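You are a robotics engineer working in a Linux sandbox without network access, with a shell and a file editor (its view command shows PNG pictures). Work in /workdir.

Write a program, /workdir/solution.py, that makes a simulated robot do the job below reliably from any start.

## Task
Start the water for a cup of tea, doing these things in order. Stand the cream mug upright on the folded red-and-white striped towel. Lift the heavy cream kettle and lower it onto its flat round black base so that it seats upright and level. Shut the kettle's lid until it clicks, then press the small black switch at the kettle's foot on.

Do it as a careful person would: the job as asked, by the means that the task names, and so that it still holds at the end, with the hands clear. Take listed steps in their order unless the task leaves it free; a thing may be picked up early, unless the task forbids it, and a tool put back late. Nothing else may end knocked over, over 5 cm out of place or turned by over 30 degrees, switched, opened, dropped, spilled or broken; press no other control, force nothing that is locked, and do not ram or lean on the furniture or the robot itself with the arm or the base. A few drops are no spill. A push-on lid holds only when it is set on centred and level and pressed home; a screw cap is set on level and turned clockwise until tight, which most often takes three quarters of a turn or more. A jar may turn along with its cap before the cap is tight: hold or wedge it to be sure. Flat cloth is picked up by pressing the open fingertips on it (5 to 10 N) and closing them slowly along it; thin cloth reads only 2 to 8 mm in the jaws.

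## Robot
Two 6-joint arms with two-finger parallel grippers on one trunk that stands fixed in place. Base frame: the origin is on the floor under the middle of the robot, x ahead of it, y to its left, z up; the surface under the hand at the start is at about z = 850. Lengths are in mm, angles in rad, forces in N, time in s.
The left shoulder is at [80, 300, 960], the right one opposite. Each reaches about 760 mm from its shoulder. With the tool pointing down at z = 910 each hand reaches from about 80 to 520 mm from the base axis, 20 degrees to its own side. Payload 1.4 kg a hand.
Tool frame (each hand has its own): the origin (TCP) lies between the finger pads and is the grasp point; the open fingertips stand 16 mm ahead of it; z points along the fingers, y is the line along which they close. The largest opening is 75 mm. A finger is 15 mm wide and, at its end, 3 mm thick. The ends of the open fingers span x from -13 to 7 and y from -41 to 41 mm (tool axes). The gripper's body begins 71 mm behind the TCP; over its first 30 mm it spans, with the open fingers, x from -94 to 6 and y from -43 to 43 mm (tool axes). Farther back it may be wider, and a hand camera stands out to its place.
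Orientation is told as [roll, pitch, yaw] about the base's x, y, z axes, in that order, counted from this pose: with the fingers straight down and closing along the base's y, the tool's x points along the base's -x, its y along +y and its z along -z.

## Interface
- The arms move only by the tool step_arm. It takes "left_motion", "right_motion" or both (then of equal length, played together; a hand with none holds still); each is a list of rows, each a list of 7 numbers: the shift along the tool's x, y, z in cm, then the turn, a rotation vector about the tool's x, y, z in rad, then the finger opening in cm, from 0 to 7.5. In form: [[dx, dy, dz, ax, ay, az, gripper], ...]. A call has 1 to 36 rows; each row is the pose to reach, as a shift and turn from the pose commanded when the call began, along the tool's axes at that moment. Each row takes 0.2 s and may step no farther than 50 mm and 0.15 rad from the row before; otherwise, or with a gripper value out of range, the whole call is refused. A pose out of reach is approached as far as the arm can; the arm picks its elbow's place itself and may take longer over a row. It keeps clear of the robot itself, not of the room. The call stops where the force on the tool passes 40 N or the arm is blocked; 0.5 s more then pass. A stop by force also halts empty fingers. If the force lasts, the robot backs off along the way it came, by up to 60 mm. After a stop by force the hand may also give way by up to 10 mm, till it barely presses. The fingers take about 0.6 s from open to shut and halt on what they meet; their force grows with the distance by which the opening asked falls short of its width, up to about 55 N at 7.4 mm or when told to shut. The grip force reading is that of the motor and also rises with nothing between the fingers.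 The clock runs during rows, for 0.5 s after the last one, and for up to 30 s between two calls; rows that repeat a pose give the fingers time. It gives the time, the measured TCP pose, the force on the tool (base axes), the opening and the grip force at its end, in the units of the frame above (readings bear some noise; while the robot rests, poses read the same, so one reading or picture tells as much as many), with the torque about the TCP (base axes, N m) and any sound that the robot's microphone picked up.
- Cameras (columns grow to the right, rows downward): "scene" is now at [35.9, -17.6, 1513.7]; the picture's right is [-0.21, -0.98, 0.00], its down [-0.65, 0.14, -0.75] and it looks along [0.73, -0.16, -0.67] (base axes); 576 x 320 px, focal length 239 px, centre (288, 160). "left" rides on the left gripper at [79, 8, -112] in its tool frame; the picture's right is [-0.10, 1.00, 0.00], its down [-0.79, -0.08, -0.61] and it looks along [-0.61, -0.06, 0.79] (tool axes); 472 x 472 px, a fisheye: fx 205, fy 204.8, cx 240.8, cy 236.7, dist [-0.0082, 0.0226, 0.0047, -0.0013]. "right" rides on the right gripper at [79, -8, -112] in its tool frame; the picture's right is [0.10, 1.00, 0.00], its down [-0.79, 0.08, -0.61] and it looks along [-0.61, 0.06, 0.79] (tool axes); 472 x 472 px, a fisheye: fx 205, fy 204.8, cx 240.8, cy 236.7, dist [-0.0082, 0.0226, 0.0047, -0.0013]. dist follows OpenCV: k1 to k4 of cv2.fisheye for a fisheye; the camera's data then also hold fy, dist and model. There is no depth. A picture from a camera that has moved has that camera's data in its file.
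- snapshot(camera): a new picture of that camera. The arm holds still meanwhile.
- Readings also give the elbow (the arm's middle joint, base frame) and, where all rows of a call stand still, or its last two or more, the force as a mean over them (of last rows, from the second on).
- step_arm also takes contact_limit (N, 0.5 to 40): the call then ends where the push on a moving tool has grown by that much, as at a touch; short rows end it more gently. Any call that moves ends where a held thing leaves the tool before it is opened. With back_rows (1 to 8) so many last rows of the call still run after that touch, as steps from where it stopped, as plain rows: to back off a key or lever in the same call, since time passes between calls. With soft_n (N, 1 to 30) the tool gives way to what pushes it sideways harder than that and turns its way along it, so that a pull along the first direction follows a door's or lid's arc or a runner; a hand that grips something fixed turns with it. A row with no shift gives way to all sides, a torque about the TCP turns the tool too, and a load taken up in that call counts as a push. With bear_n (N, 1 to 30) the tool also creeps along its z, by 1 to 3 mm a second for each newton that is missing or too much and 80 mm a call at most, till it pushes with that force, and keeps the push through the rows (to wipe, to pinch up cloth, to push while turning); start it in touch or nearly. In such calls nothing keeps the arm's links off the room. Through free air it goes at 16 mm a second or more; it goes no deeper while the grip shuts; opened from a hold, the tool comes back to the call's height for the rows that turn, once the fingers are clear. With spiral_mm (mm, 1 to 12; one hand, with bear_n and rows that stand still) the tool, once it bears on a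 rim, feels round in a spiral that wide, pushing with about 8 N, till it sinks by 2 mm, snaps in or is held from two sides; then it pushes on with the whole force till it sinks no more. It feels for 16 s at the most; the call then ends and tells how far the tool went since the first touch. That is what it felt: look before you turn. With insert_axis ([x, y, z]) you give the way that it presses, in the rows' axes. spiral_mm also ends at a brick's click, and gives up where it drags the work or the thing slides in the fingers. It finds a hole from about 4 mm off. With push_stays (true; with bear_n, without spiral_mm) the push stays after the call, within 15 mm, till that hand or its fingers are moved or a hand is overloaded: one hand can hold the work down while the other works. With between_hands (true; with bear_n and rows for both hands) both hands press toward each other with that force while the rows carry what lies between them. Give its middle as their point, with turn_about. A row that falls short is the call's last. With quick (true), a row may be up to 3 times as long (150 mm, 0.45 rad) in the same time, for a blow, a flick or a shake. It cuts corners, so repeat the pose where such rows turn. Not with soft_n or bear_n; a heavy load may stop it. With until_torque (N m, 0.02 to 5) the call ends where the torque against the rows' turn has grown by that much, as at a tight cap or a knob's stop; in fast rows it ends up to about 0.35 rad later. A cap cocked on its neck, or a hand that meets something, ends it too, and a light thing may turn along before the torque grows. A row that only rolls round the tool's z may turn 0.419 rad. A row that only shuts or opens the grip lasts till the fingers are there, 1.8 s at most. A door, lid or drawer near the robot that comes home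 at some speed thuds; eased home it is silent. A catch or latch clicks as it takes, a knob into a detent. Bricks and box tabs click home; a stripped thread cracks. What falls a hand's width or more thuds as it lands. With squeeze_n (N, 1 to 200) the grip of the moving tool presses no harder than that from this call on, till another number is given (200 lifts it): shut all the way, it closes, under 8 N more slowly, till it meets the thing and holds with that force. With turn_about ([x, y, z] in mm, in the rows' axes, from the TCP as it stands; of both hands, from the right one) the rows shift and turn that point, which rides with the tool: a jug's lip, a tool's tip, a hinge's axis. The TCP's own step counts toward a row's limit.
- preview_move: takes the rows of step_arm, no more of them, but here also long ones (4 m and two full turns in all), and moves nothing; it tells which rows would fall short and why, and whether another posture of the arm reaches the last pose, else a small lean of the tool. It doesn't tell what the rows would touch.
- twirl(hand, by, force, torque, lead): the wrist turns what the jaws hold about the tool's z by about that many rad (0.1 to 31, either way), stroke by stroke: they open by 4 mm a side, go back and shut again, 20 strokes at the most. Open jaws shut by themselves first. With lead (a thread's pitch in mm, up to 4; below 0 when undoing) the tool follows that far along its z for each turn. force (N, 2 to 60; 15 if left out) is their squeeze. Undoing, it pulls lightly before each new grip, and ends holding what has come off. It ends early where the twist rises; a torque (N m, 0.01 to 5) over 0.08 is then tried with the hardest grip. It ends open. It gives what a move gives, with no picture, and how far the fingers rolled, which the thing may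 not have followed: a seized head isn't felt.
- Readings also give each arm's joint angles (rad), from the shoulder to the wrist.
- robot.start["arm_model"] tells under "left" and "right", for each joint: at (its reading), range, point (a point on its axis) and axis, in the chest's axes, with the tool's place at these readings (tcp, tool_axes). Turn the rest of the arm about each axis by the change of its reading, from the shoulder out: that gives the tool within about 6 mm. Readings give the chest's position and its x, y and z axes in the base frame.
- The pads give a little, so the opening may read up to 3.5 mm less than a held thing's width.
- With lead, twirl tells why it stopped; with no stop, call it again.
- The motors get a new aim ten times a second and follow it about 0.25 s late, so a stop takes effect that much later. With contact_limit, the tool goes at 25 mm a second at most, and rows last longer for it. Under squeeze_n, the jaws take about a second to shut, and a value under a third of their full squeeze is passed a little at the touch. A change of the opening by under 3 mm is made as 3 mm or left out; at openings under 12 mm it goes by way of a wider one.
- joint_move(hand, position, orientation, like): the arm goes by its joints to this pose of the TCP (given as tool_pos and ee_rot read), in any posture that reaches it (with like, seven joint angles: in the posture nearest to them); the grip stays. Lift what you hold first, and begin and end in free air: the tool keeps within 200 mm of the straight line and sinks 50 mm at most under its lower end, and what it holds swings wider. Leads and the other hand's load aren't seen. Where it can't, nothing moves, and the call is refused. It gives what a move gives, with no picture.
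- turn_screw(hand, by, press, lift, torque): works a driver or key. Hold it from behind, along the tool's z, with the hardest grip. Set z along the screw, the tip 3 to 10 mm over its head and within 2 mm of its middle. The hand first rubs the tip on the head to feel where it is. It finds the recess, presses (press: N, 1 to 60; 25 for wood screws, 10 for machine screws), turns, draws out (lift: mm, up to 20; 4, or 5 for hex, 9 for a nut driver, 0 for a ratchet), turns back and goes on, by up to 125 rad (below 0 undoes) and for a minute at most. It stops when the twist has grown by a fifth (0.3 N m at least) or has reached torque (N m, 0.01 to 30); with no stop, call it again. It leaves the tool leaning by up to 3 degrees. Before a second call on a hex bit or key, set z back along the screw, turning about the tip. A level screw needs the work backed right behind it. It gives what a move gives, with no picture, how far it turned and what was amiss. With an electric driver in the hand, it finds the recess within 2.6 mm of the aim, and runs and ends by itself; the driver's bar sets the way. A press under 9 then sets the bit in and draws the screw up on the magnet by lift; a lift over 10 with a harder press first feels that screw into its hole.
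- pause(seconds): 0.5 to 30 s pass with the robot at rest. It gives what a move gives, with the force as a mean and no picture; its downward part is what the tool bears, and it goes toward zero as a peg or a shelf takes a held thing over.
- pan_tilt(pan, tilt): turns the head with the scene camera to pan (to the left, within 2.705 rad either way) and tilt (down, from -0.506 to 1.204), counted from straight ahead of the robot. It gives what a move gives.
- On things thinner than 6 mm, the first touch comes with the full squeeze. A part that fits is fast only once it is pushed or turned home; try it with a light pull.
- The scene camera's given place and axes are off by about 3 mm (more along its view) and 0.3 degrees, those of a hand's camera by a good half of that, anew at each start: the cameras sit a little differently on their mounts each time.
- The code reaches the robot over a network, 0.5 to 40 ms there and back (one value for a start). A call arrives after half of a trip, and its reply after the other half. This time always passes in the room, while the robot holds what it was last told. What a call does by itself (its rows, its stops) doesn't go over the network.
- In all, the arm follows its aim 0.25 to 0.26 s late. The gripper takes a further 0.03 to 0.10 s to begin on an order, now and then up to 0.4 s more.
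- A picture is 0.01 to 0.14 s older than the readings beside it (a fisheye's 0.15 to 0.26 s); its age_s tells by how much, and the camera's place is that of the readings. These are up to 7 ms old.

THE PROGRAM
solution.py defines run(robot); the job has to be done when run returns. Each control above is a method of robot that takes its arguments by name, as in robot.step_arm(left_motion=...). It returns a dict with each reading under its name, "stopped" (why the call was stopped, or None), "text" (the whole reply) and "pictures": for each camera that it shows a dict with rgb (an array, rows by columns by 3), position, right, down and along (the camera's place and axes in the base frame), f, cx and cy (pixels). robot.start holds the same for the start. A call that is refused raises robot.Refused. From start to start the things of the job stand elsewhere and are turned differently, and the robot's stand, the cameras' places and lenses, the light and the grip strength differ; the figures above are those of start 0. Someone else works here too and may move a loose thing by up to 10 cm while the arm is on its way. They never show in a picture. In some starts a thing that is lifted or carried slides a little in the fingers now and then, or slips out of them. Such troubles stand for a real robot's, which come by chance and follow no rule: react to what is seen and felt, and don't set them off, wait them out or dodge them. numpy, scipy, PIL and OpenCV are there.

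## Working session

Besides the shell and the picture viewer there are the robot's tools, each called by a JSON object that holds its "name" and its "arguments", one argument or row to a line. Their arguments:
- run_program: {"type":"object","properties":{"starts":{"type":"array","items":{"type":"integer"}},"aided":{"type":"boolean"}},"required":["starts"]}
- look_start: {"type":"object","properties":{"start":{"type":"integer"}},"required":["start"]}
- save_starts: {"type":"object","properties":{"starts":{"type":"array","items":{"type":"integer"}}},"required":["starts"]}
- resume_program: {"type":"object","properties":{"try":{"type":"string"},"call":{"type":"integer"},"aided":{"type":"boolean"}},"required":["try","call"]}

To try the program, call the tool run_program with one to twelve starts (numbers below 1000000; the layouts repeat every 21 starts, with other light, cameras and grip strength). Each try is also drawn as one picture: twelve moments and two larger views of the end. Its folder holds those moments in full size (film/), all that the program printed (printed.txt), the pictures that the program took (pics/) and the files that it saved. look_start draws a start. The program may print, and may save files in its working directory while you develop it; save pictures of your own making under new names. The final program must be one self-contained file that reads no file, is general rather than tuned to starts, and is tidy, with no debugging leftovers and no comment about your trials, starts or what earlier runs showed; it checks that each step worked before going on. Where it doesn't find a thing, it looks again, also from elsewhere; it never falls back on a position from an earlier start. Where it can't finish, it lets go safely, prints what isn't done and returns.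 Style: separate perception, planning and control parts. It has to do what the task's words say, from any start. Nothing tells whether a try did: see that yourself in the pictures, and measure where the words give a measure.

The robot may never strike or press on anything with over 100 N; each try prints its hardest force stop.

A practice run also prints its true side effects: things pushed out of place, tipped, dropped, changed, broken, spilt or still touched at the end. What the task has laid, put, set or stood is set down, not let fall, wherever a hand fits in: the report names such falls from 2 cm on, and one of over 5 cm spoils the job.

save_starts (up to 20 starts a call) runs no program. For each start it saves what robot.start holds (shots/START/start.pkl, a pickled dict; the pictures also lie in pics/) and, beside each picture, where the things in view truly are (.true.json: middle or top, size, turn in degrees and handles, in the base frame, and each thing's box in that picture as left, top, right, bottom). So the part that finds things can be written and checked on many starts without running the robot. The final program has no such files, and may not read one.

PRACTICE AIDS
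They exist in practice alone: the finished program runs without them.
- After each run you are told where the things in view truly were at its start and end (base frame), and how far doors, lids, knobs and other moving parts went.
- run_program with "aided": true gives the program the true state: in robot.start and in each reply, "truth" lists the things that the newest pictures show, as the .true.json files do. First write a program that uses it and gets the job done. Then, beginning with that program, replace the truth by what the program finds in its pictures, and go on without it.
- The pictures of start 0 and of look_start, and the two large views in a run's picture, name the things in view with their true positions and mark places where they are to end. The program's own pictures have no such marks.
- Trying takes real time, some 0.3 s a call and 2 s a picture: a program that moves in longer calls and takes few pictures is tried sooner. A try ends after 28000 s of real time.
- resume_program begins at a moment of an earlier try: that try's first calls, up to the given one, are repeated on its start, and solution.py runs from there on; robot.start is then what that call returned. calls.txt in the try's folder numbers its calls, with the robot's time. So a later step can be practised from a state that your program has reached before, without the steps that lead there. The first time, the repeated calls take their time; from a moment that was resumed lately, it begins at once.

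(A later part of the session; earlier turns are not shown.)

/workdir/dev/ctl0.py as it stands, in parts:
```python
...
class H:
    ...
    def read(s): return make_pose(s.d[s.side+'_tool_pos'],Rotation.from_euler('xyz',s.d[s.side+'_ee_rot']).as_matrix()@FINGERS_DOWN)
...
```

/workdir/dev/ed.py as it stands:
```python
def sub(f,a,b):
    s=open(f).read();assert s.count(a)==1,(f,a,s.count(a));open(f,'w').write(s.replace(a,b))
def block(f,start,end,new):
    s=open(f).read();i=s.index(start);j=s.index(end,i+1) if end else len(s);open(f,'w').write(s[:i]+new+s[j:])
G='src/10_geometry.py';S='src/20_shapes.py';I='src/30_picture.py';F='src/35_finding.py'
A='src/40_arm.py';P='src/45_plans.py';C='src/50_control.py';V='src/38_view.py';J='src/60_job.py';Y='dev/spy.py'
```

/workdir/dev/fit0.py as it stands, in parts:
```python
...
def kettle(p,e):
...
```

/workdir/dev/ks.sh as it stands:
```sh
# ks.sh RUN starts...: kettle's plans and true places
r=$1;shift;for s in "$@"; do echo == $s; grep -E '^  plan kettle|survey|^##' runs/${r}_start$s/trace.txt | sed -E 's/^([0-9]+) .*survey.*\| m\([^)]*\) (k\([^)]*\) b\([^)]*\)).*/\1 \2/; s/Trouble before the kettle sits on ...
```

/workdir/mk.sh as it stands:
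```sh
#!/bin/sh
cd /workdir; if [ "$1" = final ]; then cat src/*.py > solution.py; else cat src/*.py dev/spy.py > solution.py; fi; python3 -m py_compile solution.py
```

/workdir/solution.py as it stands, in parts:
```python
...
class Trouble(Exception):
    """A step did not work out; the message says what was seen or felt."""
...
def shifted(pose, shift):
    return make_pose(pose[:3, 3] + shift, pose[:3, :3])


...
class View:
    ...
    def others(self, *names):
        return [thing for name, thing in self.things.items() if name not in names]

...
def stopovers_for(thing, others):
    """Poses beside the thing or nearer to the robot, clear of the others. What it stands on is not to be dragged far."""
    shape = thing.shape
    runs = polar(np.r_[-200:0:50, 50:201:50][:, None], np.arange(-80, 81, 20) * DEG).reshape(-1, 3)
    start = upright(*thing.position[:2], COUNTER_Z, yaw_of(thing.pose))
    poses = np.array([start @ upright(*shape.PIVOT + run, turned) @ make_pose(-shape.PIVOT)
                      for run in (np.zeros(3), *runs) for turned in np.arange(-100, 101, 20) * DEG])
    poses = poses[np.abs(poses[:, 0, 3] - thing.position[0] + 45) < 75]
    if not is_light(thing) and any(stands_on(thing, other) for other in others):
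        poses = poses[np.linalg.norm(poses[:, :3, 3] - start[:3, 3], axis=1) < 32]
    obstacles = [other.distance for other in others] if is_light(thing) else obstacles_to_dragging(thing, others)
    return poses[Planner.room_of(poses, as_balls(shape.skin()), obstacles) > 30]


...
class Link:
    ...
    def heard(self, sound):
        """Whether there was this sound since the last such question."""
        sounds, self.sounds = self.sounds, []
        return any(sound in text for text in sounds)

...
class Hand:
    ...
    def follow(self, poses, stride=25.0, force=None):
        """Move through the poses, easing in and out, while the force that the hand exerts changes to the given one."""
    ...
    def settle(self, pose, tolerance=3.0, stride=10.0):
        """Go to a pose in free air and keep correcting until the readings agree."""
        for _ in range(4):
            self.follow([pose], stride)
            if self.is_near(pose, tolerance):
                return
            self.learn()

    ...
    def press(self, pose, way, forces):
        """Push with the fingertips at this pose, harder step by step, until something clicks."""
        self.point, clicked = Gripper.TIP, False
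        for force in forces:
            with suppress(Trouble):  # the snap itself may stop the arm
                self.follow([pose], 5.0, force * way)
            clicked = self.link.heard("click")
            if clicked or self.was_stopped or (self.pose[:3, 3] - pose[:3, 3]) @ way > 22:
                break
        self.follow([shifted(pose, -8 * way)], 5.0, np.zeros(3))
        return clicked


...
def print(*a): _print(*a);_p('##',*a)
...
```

{"name": "run_program", "arguments": {
  "starts": [6,15,16,71],
  "aided": true
}}

```text
start 6: the program ran to its end; ended at 282 s after 164 calls; force stops 0; side effects: none; picture: runs/048_start6/film.png
truly, at the start (base frame, mm): mug middle [449.0, -142.0, 897.0], turned -80.0 degrees; folded tea towel middle [486.0, 157.0, 858.0], turned -166.0 degrees; kettle middle [631.0, -100.0, 948.0], turned -89.0 degrees; kettle base top [634.0, -412.0, 867.0], turned 174.0 degrees; kettle lid middle [632.0, -121.0, 1106.0], turned to 81.9 degrees (shut 0.0, open 82.0); kettle switch middle [535.0, -125.0, 872.0], turned to -0.0 degrees (shut 0.0, open 14.0); tasting bowl middle [465.0, 430.0, 878.0], turned 1.0 degrees; tasting counter fifth bay top drawer middle [534.0, 201.0, 706.0], slid to -0.0 (shut 0.0, open 336.0); wooden spoon middle [476.0, -529.0, 858.0], turned -89.0 degrees; kettle base middle [634.0, -412.0, 861.0], turned 84.0 degrees; tasting bowl middle [463.0, 570.0, 878.0], turned 1.0 degrees; rice cooker heat dial middle [749.0, 294.0, 902.0], turned to 210.0 degrees (shut 210.0, open 0.0); tasting counter fifth bay middle drawer middle [527.0, 201.0, 501.0], slid to 0.0 (shut 0.0, open 336.0); tasting counter sixth door middle [405.0, -394.0, 461.0], turned to 0.0 degrees (shut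 0.0, open 92.0)
truly, at the end (base frame, mm): mug middle [493.0, 134.0, 914.0], turned -47.0 degrees; folded tea towel middle [486.0, 157.0, 858.0], turned -166.0 degrees; kettle middle [630.0, -459.0, 964.0], turned -103.0 degrees; kettle lid middle [637.0, -432.0, 1065.0], turned to -0.0 degrees (shut 0.0, open 82.0); kettle switch middle [532.0, -461.0, 879.0], turned to 14.0 degrees (shut 0.0, open 14.0); tasting bowl middle [463.0, 570.0, 878.0], turned 1.0 degrees; tasting bowl middle [465.0, 430.0, 878.0], turned 1.0 degrees; wooden spoon middle [476.0, -529.0, 858.0], turned -89.0 degrees; tasting bowl middle [462.0, 710.0, 878.0], turned 1.0 degrees; kettle base middle [635.0, -429.0, 861.0], turned 85.0 degrees
truly, parts that move: kettle lid turns from 0 (shut) to 82 (open) degrees: 81.9 at the start, -0 to 82 on the way, -0 at the end; kettle switch turns from 0 (shut) to 14 (open) degrees: -0 at the start, -0 to 14 on the way, 14 at the end; tasting counter fifth bay top drawer slides from 0 (shut) to 336 (open) mm: -0 at the start, -0 to -0 on the way, -0 at the end; rice cooker heat dial turns from 210 (shut) to 0 (open) degrees: 210 at the start, 210 to 210 on the way, 210 at the end; tasting counter fifth bay middle drawer slides from 0 (shut) to 336 (open) mm: 0 at the start, 0 to 0 on the way, 0 at the end; tasting counter sixth door turns from 0 (shut) to 92 (open) degrees: 0 at the start, 0 to 0 on the way, 0 at the end; blender speed dial turns from 0 (shut) to 120 (open) degrees: 0 at the start, 0 to 0 on the way, 0 at the end
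Trouble before the kettle sits on its base: the kettle no longer hangs in the fingers as it was taken.
Done: the mug stands on the towel; the kettle sits on its base; the lid is shut; the switch is on.
cpu 28s

start 15: the program ran to its end; ended at 277 s after 163 calls; force stops 0; side effects: none; picture: runs/048_start15/film.png
truly, at the start (base frame, mm): mug middle [459.0, -213.0, 897.0], turned -74.0 degrees; folded tea towel middle [513.0, 164.0, 858.0], turned -18.0 degrees; kettle middle [656.0, -176.0, 948.0], turned -93.0 degrees; kettle base top [674.0, -431.0, 867.0], turned 0.0 degrees; kettle lid middle [656.0, -198.0, 1106.0], turned to 81.9 degrees (shut 0.0, open 82.0); kettle switch middle [559.0, -195.0, 872.0], turned to -0.0 degrees (shut 0.0, open 14.0); tasting bowl middle [524.0, 363.0, 878.0], turned -3.0 degrees; tasting bowl middle [531.0, 503.0, 878.0], turned -3.0 degrees; tasting counter fifth bay top drawer middle [581.0, 178.0, 706.0], slid to -0.0 (shut 0.0, open 336.0); wooden spoon middle [477.0, -547.0, 858.0], turned -93.0 degrees; tasting bowl middle [539.0, 642.0, 878.0], turned -3.0 degrees; kettle base middle [674.0, -431.0, 861.0], turned -90.0 degrees; rice cooker heat dial middle [802.0, 257.0, 902.0], turned to 210.0 degrees (shut 210.0, open 0.0); tasting counter fifth bay middle drawer middle [574.0, 178.0, 501.0], slid to 0.0 (shut 0.0, open 336.0)
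truly, at the end (base frame, mm): mug middle [511.0, 141.0, 914.0], turned -53.0 degrees; folded tea towel middle [513.0, 164.0, 858.0], turned -18.0 degrees; kettle middle [667.0, -461.0, 964.0], turned -104.0 degrees; kettle lid middle [674.0, -434.0, 1065.0], turned to -0.0 degrees (shut 0.0, open 82.0); kettle switch middle [568.0, -460.0, 879.0], turned to 14.0 degrees (shut 0.0, open 14.0); wooden spoon middle [477.0, -547.0, 858.0], turned -93.0 degrees; tasting bowl middle [531.0, 503.0, 878.0], turned -3.0 degrees; tasting bowl middle [524.0, 363.0, 878.0], turned -3.0 degrees; tasting bowl middle [539.0, 642.0, 878.0], turned -3.0 degrees; tasting bowl middle [546.0, 782.0, 878.0], turned -3.0 degrees
truly, parts that move: kettle lid turns from 0 (shut) to 82 (open) degrees: 81.9 at the start, -0 to 82 on the way, -0 at the end; kettle switch turns from 0 (shut) to 14 (open) degrees: -0 at the start, -0 to 14 on the way, 14 at the end; tasting counter fifth bay top drawer slides from 0 (shut) to 336 (open) mm: -0 at the start, -0 to -0 on the way, -0 at the end; rice cooker heat dial turns from 210 (shut) to 0 (open) degrees: 210 at the start, 210 to 210 on the way, 210 at the end; tasting counter fifth bay middle drawer slides from 0 (shut) to 336 (open) mm: 0 at the start, 0 to 0 on the way, 0 at the end; blender speed dial turns from 0 (shut) to 120 (open) degrees: 0 at the start, 0 to 0 on the way, 0 at the end
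Trouble before the kettle sits on its base: the kettle no longer hangs in the fingers as it was taken.
Done: the mug stands on the towel; the kettle sits on its base; the lid is shut; the switch is on.
cpu 28s

start 16: the program ran to its end; ended at 276 s after 158 calls; force stops 0; side effects: none; picture: runs/048_start16/film.png
truly, at the start (base frame, mm): mug middle [458.0, -87.0, 897.0], turned 17.0 degrees; folded tea towel middle [548.0, 242.0, 858.0], turned 110.0 degrees; kettle middle [635.0, -38.0, 948.0], turned -93.0 degrees; kettle base top [664.0, -238.0, 867.0], turned -3.0 degrees; kettle lid middle [634.0, -60.0, 1106.0], turned to 81.9 degrees (shut 0.0, open 82.0); kettle switch middle [537.0, -57.0, 872.0], turned to -0.0 degrees (shut 0.0, open 14.0); wooden spoon middle [455.0, -430.0, 858.0], turned -93.0 degrees; tasting bowl middle [502.0, 501.0, 878.0], turned -3.0 degrees; tasting counter fifth bay top drawer middle [558.0, 295.0, 706.0], slid to -0.0 (shut 0.0, open 336.0); kettle base middle [664.0, -238.0, 861.0], turned -93.0 degrees; tasting bowl middle [509.0, 641.0, 878.0], turned -3.0 degrees; rice cooker heat dial middle [778.0, 375.0, 902.0], turned to 210.0 degrees (shut 210.0, open 0.0); tasting counter fifth bay middle drawer middle [551.0, 295.0, 501.0], slid to 0.0 (shut 0.0, open 336.0); tasting counter sixth door middle [392.0, -291.0, 461.0], turned to 0.0 degrees (shut 0.0, open 92.0)
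truly, at the end (base frame, mm): mug middle [555.0, 262.0, 914.0], turned 47.0 degrees; folded tea towel middle [548.0, 242.0, 858.0], turned 110.0 degrees; kettle middle [662.0, -270.0, 964.0], turned -104.0 degrees; kettle base top [668.0, -238.0, 867.0], turned 0.0 degrees; kettle lid middle [670.0, -243.0, 1065.0], turned to -0.0 degrees (shut 0.0, open 82.0); kettle switch middle [564.0, -269.0, 879.0], turned to 14.0 degrees (shut 0.0, open 14.0); tasting bowl middle [502.0, 501.0, 878.0], turned -3.0 degrees; wooden spoon middle [455.0, -430.0, 858.0], turned -93.0 degrees; tasting bowl middle [509.0, 641.0, 878.0], turned -3.0 degrees; tasting bowl middle [516.0, 780.0, 878.0], turned -3.0 degrees
truly, parts that move: kettle lid turns from 0 (shut) to 82 (open) degrees: 81.9 at the start, -0 to 81.9 on the way, -0 at the end; kettle switch turns from 0 (shut) to 14 (open) degrees: -0 at the start, -0 to 14 on the way, 14 at the end; tasting counter fifth bay top drawer slides from 0 (shut) to 336 (open) mm: -0 at the start, -0 to -0 on the way, -0 at the end; rice cooker heat dial turns from 210 (shut) to 0 (open) degrees: 210 at the start, 210 to 210 on the way, 210 at the end; tasting counter fifth bay middle drawer slides from 0 (shut) to 336 (open) mm: 0 at the start, 0 to 0 on the way, 0 at the end; tasting counter sixth door turns from 0 (shut) to 92 (open) degrees: 0 at the start, 0 to 0 on the way, 0 at the end; blender speed dial turns from 0 (shut) to 120 (open) degrees: 0 at the start, 0 to 0 on the way, 0 at the end
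Trouble before the kettle sits on its base: the kettle no longer hangs in the fingers as it was taken.
Done: the mug stands on the towel; the kettle sits on its base; the lid is shut; the switch is on.
cpu 29s

start 71: the program ran to its end; ended at 401 s after 218 calls; force stops 0; side effects: none; picture: runs/048_start71/film.png
truly, at the start (base frame, mm): mug middle [445.0, -119.0, 897.0], turned 88.0 degrees; folded tea towel middle [496.0, 279.0, 858.0], turned 155.0 degrees; kettle middle [696.0, -19.0, 948.0], turned -75.0 degrees; kettle base top [621.0, -294.0, 867.0], turned -93.0 degrees; kettle lid middle [702.0, -39.0, 1106.0], turned to 81.9 degrees (shut 0.0, open 82.0); kettle switch middle [609.0, -67.0, 872.0], turned to -0.0 degrees (shut 0.0, open 14.0); wooden spoon middle [487.0, -390.0, 858.0], turned -89.0 degrees; kettle base middle [621.0, -294.0, 861.0], turned 177.0 degrees; tasting counter fifth bay top drawer middle [534.0, 341.0, 706.0], slid to -0.0 (shut 0.0, open 336.0); tasting bowl middle [463.0, 529.0, 878.0], turned 1.0 degrees; tasting bowl middle [459.0, 669.0, 878.0], turned 1.0 degrees; rice cooker heat dial middle [748.0, 437.0, 902.0], turned to 210.0 degrees (shut 210.0, open 0.0); tasting counter fifth bay middle drawer middle [527.0, 341.0, 501.0], slid to 0.0 (shut 0.0, open 336.0); tasting counter sixth door middle [414.0, -256.0, 461.0], turned to 0.0 degrees (shut 0.0, open 92.0)
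truly, at the end (base frame, mm): mug middle [476.0, 293.0, 914.0], turned 122.0 degrees; folded tea towel middle [496.0, 279.0, 858.0], turned 155.0 degrees; kettle middle [614.0, -326.0, 964.0], turned -105.0 degrees; kettle lid middle [621.0, -299.0, 1065.0], turned to -0.0 degrees (shut 0.0, open 82.0); kettle switch middle [515.0, -324.0, 879.0], turned to 14.0 degrees (shut 0.0, open 14.0); tasting bowl middle [463.0, 529.0, 878.0], turned 1.0 degrees; tasting bowl middle [459.0, 669.0, 878.0], turned 1.0 degrees; wooden spoon middle [487.0, -390.0, 858.0], turned -89.0 degrees; tasting bowl middle [456.0, 809.0, 878.0], turned 1.0 degrees
truly, parts that move: kettle lid turns from 0 (shut) to 82 (open) degrees: 81.9 at the start, -0 to 82 on the way, -0 at the end; kettle switch turns from 0 (shut) to 14 (open) degrees: -0 at the start, -0 to 14 on the way, 14 at the end; tasting counter fifth bay top drawer slides from 0 (shut) to 336 (open) mm: -0 at the start, -0 to -0 on the way, -0 at the end; rice cooker heat dial turns from 210 (shut) to 0 (open) degrees: 210 at the start, 210 to 210 on the way, 210 at the end; tasting counter fifth bay middle drawer slides from 0 (shut) to 336 (open) mm: 0 at the start, 0 to 0 on the way, 0 at the end; tasting counter sixth door turns from 0 (shut) to 92 (open) degrees: 0 at the start, 0 to 0 on the way, 0 at the end; blender speed dial turns from 0 (shut) to 120 (open) degrees: 0 at the start, 0 to 0 on the way, 0 at the end
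Trouble before the kettle sits on its base: the kettle no longer hangs in the fingers as it was taken.
Trouble before the kettle sits on its base: the kettle no longer hangs in the fingers as it was taken.
Done: the mug stands on the towel; the kettle sits on its base; the lid is shut; the switch is on.
cpu 42s
```

```bash
cd /workdir && for s in 6 15 16 71; do echo == $s; grep -A16 '## loosen' runs/048_start$s/trace.txt | sed -E 's/m\([^)]*\) //; s/ t\([^)]*\)//; s/off=\[[^]]*\]\[[^]]*\]//' | cut -c1-170; done
```

```text
== 6
## loosen kettle 4
70 118s r4 seat_kettle>carry p=[ 621. -359. 1013.]  F=13.9 w=27.1 g=20.6 k(636,-247,844 y-98 t10) b(635,-429) 3 0
71 120s r6 seat_kettle>carry>set_opening p=[ 621. -359. 1013.]  F=13.9 w=26.5 k(636,-247,844 y-98 t9) b(635,-429) 3 -0
72   inhand kettle(650,-232,937 y-103 t7.9) slid [ 2.  -4.7 -0.5][ 0.4  0.9 -2.1] k5/58 | k(636,-247,844 y-98 t9) b(635,-429) 3 -0
73   aslant True kettle(626,-261,860 y-99 t10.3) k123/137 | k(636,-247,844 y-98 t9) b(635,-429) 3 -0
74 128s r32 check_hold>ease_down>set_down>follow p=[ 601. -350. 1017.]  F=13.9 w=26.5 k(609,-240,850 y-94 t8) b(635,-429) 3 -0
75 131s r15 check_hold>ease_down>set_down>follow p=[ 593. -357.  987.]  F=0.0 w=23.1 k(614,-241,850 y-98 t0) b(635,-429) 3 0
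## Trouble before the kettle sits on its base: the kettle no longer hangs in the fingers as it was taken.
76 132s r3 abandon>let_go>give_way>follow p=[ 590. -356.  992.]  F=0.0 w=22.9 k(614,-241,850 y-98 t0) b(635,-429) 3 0
77 134s r6 stand_back>abandon>let_go>set_opening p=[ 590. -357.  990.]  F=0.0 w=47.9 k(614,-241,850 y-98 t0) b(635,-429) 3 0
78 138s r15 abandon>let_go>withdraw>follow p=[ 510. -351. 1005.]  F=0.0 w=47.9 k(614,-241,850 y-98 t0) b(635,-429) 3 0
79 140s r8 abandon>let_go>withdraw>follow p=[ 421. -344. 1044.]  F=0.0 w=47.9 k(614,-241,850 y-98 t0) b(635,-429) 3 0
80 146s l26 stand_back>rest>travel>follow p=[ 273.  513. 1076.]  F=0.0 w=75.0 k(614,-241,850 y-98 t0) b(635,-429) 3 0
81 148s r11 stand_back>rest>travel>follow p=[ 273. -512. 1069.]  F=0.0 w=47.9 k(614,-241,850 y-98 t0) b(635,-429) 3 0
82   survey towel(482,152,850 y15 t0.0) base(636,-432,850 y0 t0.0) kettle(615,-243,850 y-97 t0.0) mug(480,144,867 y-48 t0.0) b51/52 k146/161 m63/67 | k(614,-241,850 y-98 
  plan kettle right lift tilt 70 phi -88 goal [ 636. -432.  867.] -105 burden [0.74, 0.83]
83 158s l26 seat_kettle>watch>travel>follow p=[ 360.  151. 1084.]  F=0.0 w=75.0 k(614,-241,850 y-98 t0) b(635,-429) 3 0
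== 15
## loosen kettle 1
62 107s r4 seat_kettle>hover>track_kettle p=[ 679. -259. 1011.]  F=13.8 w=27.0 g=17.4 k(668,-141,847 y-83 t5) b(674,-431) 82 0
63 109s r6 seat_kettle>hover>track_kettle>set_opening p=[ 679. -259. 1010.]  F=13.8 w=24.5 k(670,-140,847 y-85 t6) b(674,-431) 82 -0
64   inhand kettle(683,-129,937 y-91 t8.6) slid [-0. -0.  0.][-0. -0. -0.] k6/60 | k(670,-140,847 y-85 t6) b(674,-431) 82 -0
65   aslant True kettle(659,-140,869 y-87 t5.3) k133/140 | k(670,-140,847 y-85 t6) b(674,-431) 82 -0
66 115s r29 check_hold>ease_down>set_down>follow p=[ 670. -264.  997.]  F=13.8 w=24.5 k(663,-141,850 y-85 t0) b(674,-431) 82 0
67 119s r15 check_hold>ease_down>set_down>follow p=[ 669. -265.  991.]  F=0.0 w=23.8 k(661,-142,850 y-84 t0) b(674,-431) 82 0
## Trouble before the kettle sits on its base: the kettle no longer hangs in the fingers as it was taken.
68 120s r2 abandon>let_go>give_way>follow p=[ 669. -265.  992.]  F=0.0 w=23.2 k(661,-142,850 y-84 t0) b(674,-431) 82 0
69 121s r2 abandon>let_go>give_way>follow p=[ 669. -265.  992.]  F=0.0 w=22.9 k(661,-142,850 y-84 t0) b(674,-431) 82 0
70 123s r6 stand_back>abandon>let_go>set_opening p=[ 669. -265.  992.]  F=0.0 w=47.9 k(661,-142,850 y-84 t0) b(674,-431) 82 0
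71 127s r15 abandon>let_go>withdraw>follow p=[ 587. -279. 1000.]  F=0.0 w=47.9 k(661,-142,850 y-84 t0) b(674,-431) 82 0
72 129s r8 abandon>let_go>withdraw>follow p=[ 502. -299. 1041.]  F=0.0 w=47.9 k(661,-142,850 y-84 t0) b(674,-431) 82 0
73 134s l26 stand_back>rest>travel>follow p=[ 273.  513. 1068.]  F=0.0 w=74.7 k(661,-142,850 y-84 t0) b(674,-431) 82 0
74 138s r15 stand_back>rest>travel>follow p=[ 272. -511. 1073.]  F=0.0 w=47.9 k(661,-142,850 y-84 t0) b(674,-431) 82 0
75   survey towel(510,168,850 y68 t0.0) base(679,-430,850 y0 t0.0) kettle(667,-140,850 y-84 t0.0) mug(505,160,867 y-54 t0.0) b62/62 k157/161 m64/67 | k(661,-142,850 y-84 
  plan kettle right lift tilt 70 phi -88 goal [ 679. -430.  867.] -105 burden [0.88, 0.91]
== 16
## loosen kettle 5
72 123s r4 seat_kettle>carry p=[ 655. -311. 1013.]  F=13.6 w=27.3 g=15.7 k(668,-201,867 y-102 t7) b(668,-238) 3 0
73 125s r6 seat_kettle>carry>set_opening p=[ 652. -313. 1007.]  F=13.6 w=23.6 k(670,-204,866 y-105 t10) b(668,-238) 3 -0
74   inhand kettle(676,-188,929 y-102 t6.6) slid [ 1.5 -2.3  0.4][ 0.8  0.4 -1.3] k9/58 | k(670,-204,866 y-105 t10) b(668,-238) 3 -0
75   aslant True kettle(652,-193,885 y-105 t9.3) k122/138 | k(670,-204,866 y-105 t10) b(668,-238) 3 -0
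76 132s r30 check_hold>ease_down>set_down>follow p=[ 636. -316.  994.]  F=13.6 w=23.5 k(656,-203,861 y-104 t4) b(668,-238) 3 0
77 136s r15 check_hold>ease_down>set_down>follow p=[ 635. -318.  985.]  F=0.0 w=22.8 k(656,-204,859 y-104 t5) b(668,-238) 3 -0
## Trouble before the kettle sits on its base: the kettle no longer hangs in the fingers as it was taken.
78 136s r2 abandon>let_go>give_way>follow p=[ 634. -319.  994.]  F=0.0 w=22.7 k(656,-204,859 y-104 t5) b(668,-238) 3 -0
79 139s r6 stand_back>abandon>let_go>set_opening p=[ 633. -319.  991.]  F=0.0 w=47.7 k(656,-204,859 y-104 t5) b(668,-238) 3 0
80 142s r15 abandon>let_go>withdraw>follow p=[ 551. -315. 1004.]  F=0.0 w=47.7 k(656,-204,859 y-104 t5) b(668,-238) 3 0
81 144s r8 abandon>let_go>withdraw>follow p=[ 462. -309. 1041.]  F=0.0 w=47.7 k(656,-204,859 y-104 t5) b(668,-238) 3 0
82 150s l23 stand_back>rest>travel>follow p=[ 270.  512. 1074.]  F=0.0 w=75.0 k(656,-204,859 y-104 t5) b(668,-238) 3 0
83 153s r13 stand_back>rest>travel>follow p=[ 271. -513. 1069.]  F=0.0 w=47.7 k(656,-204,859 y-104 t5) b(668,-238) 3 0
84   survey towel(542,252,850 y22 t0.0) base(671,-234,850 y-0 t0.0) kettle(656,-193,871 y-104 t4.1) mug(544,252,867 y47 t0.0) b27/29 k149/161 m45/57 | k(656,-204,859 y-10
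  plan kettle right lift tilt 70 phi -78 goal [ 671. -234.  867.] -105 burden [0.82, 0.84]
85 162s l24 seat_kettle>watch>travel>follow p=[ 358.  151. 1084.]  F=0.0 w=75.0 k(656,-204,859 y-104 t5) b(668,-238) 3 0
== 71
## loosen kettle 4
131 246s r4 seat_kettle>carry p=[ 630. -272.  998.]  F=13.5 w=29.4 k(606,-155,856 y-79 t8) b(621,-294) 3 0
132 248s r6 seat_kettle>carry>set_opening p=[ 627. -275.  991.]  F=13.5 w=23.2 k(612,-153,872 y-83 t1) b(621,-294) 3 0
133   inhand kettle(625,-152,870 y-84 t2.0) slid [ -0.2 -10.3  34.4][ 1.1  2.3 -3. ] k38/61 | k(612,-153,872 y-83 t1) b(621,-294) 3 0
134   aslant True kettle(619,-149,875 y-83 t1.0) k123/133 | k(612,-153,872 y-83 t1) b(621,-294) 3 0
135 253s r21 check_hold>ease_down>set_down>follow p=[ 626. -252. 1001.]  F=13.5 w=23.2 k(612,-135,853 y-83 t8) b(621,-294) 3 0
136 257s r15 check_hold>ease_down>set_down>follow p=[ 626. -252.  995.]  F=0.0 w=22.9 k(611,-132,849 y-82 t10) b(621,-294) 3 -0
## Trouble before the kettle sits on its base: the kettle no longer hangs in the fingers as it was taken.
137 258s r2 abandon>let_go>give_way>follow p=[ 628. -249. 1002.]  F=0.0 w=22.9 k(611,-132,849 y-82 t10) b(621,-294) 3 -0
138 260s r6 stand_back>abandon>let_go>set_opening p=[ 628. -249. 1002.]  F=0.0 w=48.0 k(614,-132,847 y-82 t10) b(621,-294) 3 0
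139 263s r15 abandon>let_go>withdraw>follow p=[ 548. -258. 1019.]  F=0.0 w=48.0 k(614,-132,847 y-82 t10) b(621,-294) 3 0
140 265s r8 abandon>let_go>withdraw>follow p=[ 459. -267. 1055.]  F=0.0 w=48.0 k(614,-132,847 y-82 t10) b(621,-294) 3 0
141 271s l26 stand_back>rest>travel>follow p=[ 273.  512. 1069.]  F=0.0 w=75.0 k(614,-132,847 y-82 t10) b(621,-294) 3 0
142 274s r15 stand_back>rest>travel>follow p=[ 273. -513. 1067.]  F=0.0 w=48.0 k(614,-132,847 y-82 t10) b(621,-294) 3 0
143   survey towel(498,276,850 y68 t0.0) base(627,-294,850 y0 t0.0) kettle(619,-149,863 y-82 t10.6) mug(493,280,867 y125 t0.0) b42/46 k145/161 m59/68 | k(614,-132,847 y-8
  plan kettle right lift tilt 70 phi -88 goal [ 627. -294.  867.] -105 burden [0.81, 0.75]
144 284s l26 seat_kettle>watch>travel>follow p=[ 360.  182. 1079.]  F=0.0 w=75.0 k(614,-132,847 y-82 t10) b(621,-294) 3 0
```

```bash
cd /workdir && cat > /tmp/e.py <<'E'
exec(open('dev/ed.py').read())
sub(J,'''        self.link.heard("click")
        hand.follow(kettle.pose @ path[2:-2], 8.0)
        hand.settle(shifted(kettle.pose @ path[-2], 14 * Z), 3.0)
        if not (self.link.heard("click") or hand.press(kettle.pose @ path[-2], -Z, np.arange(4.5, 33, 2.5))):
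            raise Trouble("the lid did not click")
''','''        jolted_shut = self.link.heard("click")
        hand.follow(kettle.pose @ path[2:-2], 8.0)
        hand.settle(shifted(kettle.pose @ path[-2], 14 * Z), 3.0)
        clicked = self.link.heard("click") or hand.press(kettle.pose @ path[-2], -Z, np.arange(4.5, 33, 2.5))
        if not (clicked or jolted_shut):
            raise Trouble("the lid did not click")
''')
E
python3 /tmp/e.py; awk 'length>120{print FILENAME": "FNR}' src/*.py; ./mk.sh final; python3 - <<'E'
import ast,re,collections
s=open('/workdir/solution.py').read();t=ast.parse(s)
words=collections.Counter(re.findall(r'\w+',s));names=set()
for n in ast.walk(t):
    if isinstance(n,(ast.FunctionDef,ast.ClassDef)):names.add(n.name)
    if isinstance(n,ast.Name) and isinstance(n.ctx,ast.Store):names.add(n.id)
    if isinstance(n,ast.Attribute) and isinstance(n.ctx,ast.Store):names.add(n.attr)
    if isinstance(n,ast.FunctionDef):
        used={m.id for m in ast.walk(n) if isinstance(m,ast.Name) and isinstance(m.ctx,ast.Load)}
        un=[a.arg for a in n.args.args if a.arg not in used and a.arg!='self']+[m.id for m in ast.walk(n) if isinstance(m,ast.Name) and isinstance(m.ctx,ast.Store) and m.id not in used and m.id!='_']
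        if un:print(n.name,un)
print([n for n in names if words[n]<2])
E
cat src/30_picture.py
```

```text
src/45_plans.py: 268
other_edges ['eye']
['knob_distance', '__len__', '__getitem__']
# ======================================================================== perception: fitting outlines to pictures
# A spread is the expected error of a pose: x, y, z in mm, then turns about x, y, z.

def spread_of(across, up, lean, yaw):
    return np.array([across, across, up, lean * DEG, lean * DEG, yaw * DEG]) + 1e-6


def camera_pose(data):
    axes = np.array([data["right"], data["down"], data["along"]]).T
    return make_pose(data["position"], Rotation.from_matrix(axes).as_matrix())


class Picture:
    """One camera picture, with the camera's estimated pose and the pixels that the robot leaves clear."""
    DIRECTIONS = 12

    def __init__(self, data, pose, spread, pivot=None):
        self.data, self.pose, self.spread = data, pose, spread
        self.pivot = pose[:3, 3] if pivot is None else pivot
        self.rgb = np.asarray(data["rgb"], np.float32)
        green, blue = self.rgb[..., 1], self.rgb[..., 2]
        self.cream = cv2.GaussianBlur(np.maximum(green + 0.8 * (green - blue), 0), (0, 0), 0.7)
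        self.clear = np.zeros(green.shape, np.uint8)
        self.clear[2:-2, 2:-2] = 1
        if "dist" in data:
            v, u = np.indices(green.shape)
            self.clear[np.hypot(u - data["cx"], v - data["cy"]) > 0.48 * len(green)] = 0
        self._edge_distances = None

    @property
    def eye(self):
        return self.pose[:3, 3]

    def project(self, points):
        local, data = to_local(self.pose, points), self.data
        if "dist" in data:
            off_axis = np.maximum(np.hypot(local[..., 0], local[..., 1]), 1e-9)
            angle = np.arctan2(off_axis, local[..., 2])
            square = np.minimum(angle, 1.6) ** 2
            scale = angle * (1 + square * np.polyval(data["dist"][::-1], square)) / off_axis
        else:
            scale = 1 / np.maximum(local[..., 2], 1.0)
        return local[..., :2] * scale[..., None] * (data["f"], data.get("fy", data["f"])) + (data["cx"], data["cy"])

    def lookup(self, image, pixels):
        """The image's nearest values; those of its border stand for all that lies outside."""
        u, v = (np.clip(np.rint(pixels[..., k]), 0, image.shape[1 - k] - 1).astype(int) for k in (0, 1))
        return image[v, u]

    def cover(self, points, margin=0):
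        """Mark the convex hull of these points as hidden."""
        hull = cv2.convexHull(np.rint(np.clip(self.project(points), -2000, 2000)).astype(np.int32))
        cv2.fillConvexPoly(self.clear, hull, 0)
        if margin:
            cv2.polylines(self.clear, [hull], True, 0, 2 * margin)

    def cover_balls(self, balls):
        """Mark these balls (centre, radius) as hidden."""
        for centre, radius in zip(balls[:, :3], balls[:, 3]):
            ray = unit(centre - self.eye)
            if ray @ self.pose[:3, 2] > 0.35 and np.linalg.norm(centre - self.eye) > 1.5 * radius:
                across = unit(np.cross(ray, self.pose[:3, 1]))
                self.cover(centre + polar(radius, np.arange(10) * np.pi / 5)[:, :2] @ [across, np.cross(ray, across)])

    def shows(self, points, hiders):
        """Which points are in view. Each ray is followed to the eye, in strides as long as the room round it."""
        seen = self.lookup(self.clear, self.project(points)) > 0
        ray, length = unit(self.eye - points), np.linalg.norm(self.eye - points, axis=1)
        gone = np.full(len(points), 7.0)
        for _ in range(14):
            going = np.flatnonzero(seen & (gone < length))
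            if not len(going) or not hiders:
                break
            room = np.min([t.distance(points[going] + gone[going, None] * ray[going]) for t in hiders], axis=0)
            seen[going] = room > -1.2
            gone[going] += np.maximum(room, 0.35 * gone[going].clip(10, 40))
        return seen

    def edge_distances(self):
        """For each direction of falling brightness, each pixel's distance to such an edge."""
        if self._edge_distances is None:
            level = np.log(self.cream + 25)
            fall = [(-500 * cv2.Sobel(level, cv2.CV_32F, *order)).astype(np.int16) for order in ((1, 0), (0, 1))]
            edges = (cv2.Canny(*fall, 90, 200, L2gradient=True) > 0) & (self.clear > 0)
            direction = np.arctan2(fall[1], fall[0])
            self._edge_distances = np.stack([
                cv2.distanceTransform(np.uint8(~(edges & (np.cos(direction - a) > 0.88))), cv2.DIST_L2, 3)
                for a in 2 * np.pi * np.arange(self.DIRECTIONS) / self.DIRECTIONS], -1)
        return self._edge_distances


class Contour:
    """The part of a thing's outline that a picture should show."""

    def __init__(self, picture, thing, others=(), whole=False):
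        """With whole, it is all of the outline that doesn't depend on the thing's turn, hidden or not."""
        rows = thing.outline(picture.eye, round_only=whole)
        if not whole:
            rows = rows[picture.shows(rows[:, :3], [thing, *others])]
        self.picture, self.points = picture, rows[:, :3]
        self.shades, self.sureness = np.sign(rows[:, 9]), np.abs(rows[:, 9])
        self.pixels = picture.project(self.points)
        self.slopes = np.stack([picture.project(self.points + axis) - self.pixels for axis in (X, Y, Z)], -1)
        across = unit(np.einsum("nij,nj->ni", self.slopes, rows[:, 3:6]))[:, ::-1] * (1, -1)
        self.normals = across * np.sign(np.einsum("ni,nij,nj->n", across, self.slopes, rows[:, 6:9]))[:, None]

    def __len__(self):
        return len(self.points)

    def jacobian(self, pivot):
        """How far each edge moves outward, in pixels, for a small step of the thing about the pivot."""
        gradient = np.einsum("ni,nij->nj", self.normals, self.slopes)
        return np.c_[gradient, np.cross(self.points - pivot, gradient)]

    def nearness(self, steps, pivot, tolerance):
        """For each step of the thing, and each of its points: 1 on a fitting edge, 0 far from any, 0.4 if hidden."""
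        spins = Rotation.from_rotvec(steps[:, 3:]).as_matrix()
        pixels = self.picture.project((self.points - pivot) @ spins.transpose(0, 2, 1) + pivot + steps[:, None, :3])
        maps = self.picture.edge_distances()
        u, v = (np.clip(np.rint(pixels[..., k]), 0, maps.shape[1 - k] - 1).astype(int) for k in (0, 1))
        direction = np.rint(bearing(self.normals * self.shades[:, None]) * maps.shape[2] / (2 * np.pi)).astype(int)
        near = 1 / (1 + (maps[v, u, direction % maps.shape[2]] / tolerance) ** 2)
        return np.where(self.picture.clear[v, u] > 0, near, 0.4)

    def find_edges(self, reach):
        """The offset of the best edge within reach along each normal, and whether there is one."""
        offsets = np.arange(-reach - 1, reach + 1.01, 0.25)
        probes = self.pixels[:, None] + offsets[:, None] * self.normals[:, None]
        level = map_coordinates(self.picture.cream, [probes[..., 1], probes[..., 0]], order=1, mode="nearest")
        fall = (level[:, :-8] - level[:, 8:]) * self.shades[:, None]
        contrast = np.minimum(fall / (level[:, :-8] + level[:, 8:] + 30), 0.25)[:, 1:-1]
        offsets = offsets[5:-5]
        peaks = (fall[:, 1:-1] >= fall[:, :-2]) & (fall[:, 1:-1] > fall[:, 2:])
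        merit = np.where(peaks, contrast * np.exp(-0.5 * (offsets / reach) ** 2), 0)
        return offsets[merit.argmax(1)], merit.max(1) > 0.03

    def support(self):
        """The share of the contour that lies on an edge of the right kind; a missing edge counts by its sureness."""
        offsets, found = self.find_edges(2.5)
        matched = found & (np.abs(offsets) <= 1.3)
        return float(matched.sum() / max(np.maximum(matched, self.sureness).sum(), 1))


def contours_of(picture, things, hiders=()):
    everything = [*things, *hiders]
    return [Contour(picture, thing, [t for t in everything if t is not thing]) for thing in things]


def search_step(contours, pivot, spread, widest, tries=2000):
    """The rigid step within the spread that best lays the contours on edges, by annealed sampling."""
    contours = [c for c in contours if len(c)]
    if not contours:
        return np.zeros(6)
    random = np.random.default_rng(0)
    jacobian = np.concatenate([c.jacobian(pivot) for c in contours])
    stiffness = jacobian.T @ jacobian / len(jacobian)
    steps = np.r_[np.zeros((1, 6)), random.normal(size=(tries, 6)) * spread]
    for tolerance in np.geomspace(widest, 1.2, 6):
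        merit = sum(c.nearness(steps, pivot, tolerance).sum(1) for c in contours) / len(jacobian)
        best = steps[np.argsort(0.004 * ((steps / spread) ** 2).sum(1) - merit)[:40]]
        scatter = np.linalg.cholesky(np.linalg.inv(stiffness / (0.45 * tolerance) ** 2 + np.diag(4 / spread ** 2)))
        steps = np.r_[best, np.repeat(best, 15, 0) + random.normal(size=(600, 6)) @ scatter.T]
    return best[0]


def search_thing(pictures, thing, spread, widest, hiders=(), whole=False, pivot=None):
    """Move the thing to where the pictures show it."""
    contours = [Contour(picture, thing, hiders, whole) for picture in pictures]
    pivot = thing.position if pivot is None else pivot
    thing.pose = displaced(thing.pose, search_step(contours, pivot, spread, widest), pivot)


def search_camera(picture, things, hiders=()):
    """Move the picture's camera to where it shows the things as they stand."""
    step = search_step(contours_of(picture, things, hiders), picture.pivot, picture.spread, 7.0, tries=3000)
    picture.pose = inverse(displaced(np.eye(4), step, picture.pivot)) @ picture.pose


def refine(pictures, things, spreads, hiders=(), reaches=(4, 3, 2, 2), priors=None):
    """Fit the poses of things and cameras together to the edges, each held to its prior by its spread."""
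    movers = [*things, *pictures]
    priors = priors or [m.pose for m in movers]
    firmness = 1 / np.concatenate([*spreads, *(p.spread for p in pictures)]) ** 2
    for reach in reaches:
        pivots = [t.position for t in things] + [p.pivot for p in pictures]
        blocks, offsets = [], []
        for k, picture in enumerate(pictures, len(things)):
            for i, contour in enumerate(contours_of(picture, things, hiders)):
                offset, found = contour.find_edges(reach)
                block = np.zeros((len(contour), 6 * len(movers)))
                block[:, 6 * i:6 * i + 6] = contour.jacobian(pivots[i])
                block[:, 6 * k:6 * k + 6] = -contour.jacobian(pivots[k])
                blocks.append(block[found])
                offsets.append(offset[found])
        jacobian, offsets = np.concatenate(blocks), np.concatenate(offsets)
        gone = np.concatenate([difference(make_pose(pivot), mover.pose @ inverse(prior) @ make_pose(pivot))
                               for mover, prior, pivot in zip(movers, priors, pivots)])
        step = np.zeros(len(firmness))
        for _ in range(6):
            weights = 2 / (1 + ((offsets - jacobian @ step) / (0.35 * reach)) ** 2)
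            step = np.linalg.solve(jacobian.T @ (jacobian * weights[:, None]) + np.diag(firmness),
                                   jacobian.T @ (weights * offsets) - firmness * gone)
        for mover, part, pivot in zip(movers, step.reshape(-1, 6), pivots):
            mover.pose = displaced(mover.pose, part, pivot)
```

```bash
cd /workdir && cat > /tmp/e.py <<'E'
exec(open('dev/ed.py').read())
sub(P,'''    """Poses beside the thing or nearer to the robot, clear of the others. What it stands on is not to be dragged far."""''','''    """Clear poses beside the thing or nearer to the robot; only close ones if it might drag along what it stands on."""''')
E
python3 /tmp/e.py; awk 'length>120{print FILENAME": "FNR}' src/*.py; ./mk.sh final; cp solution.py dev/final_v1.py.txt; wc solution.py
```

```text
 1989 11468 99776 solution.py
```

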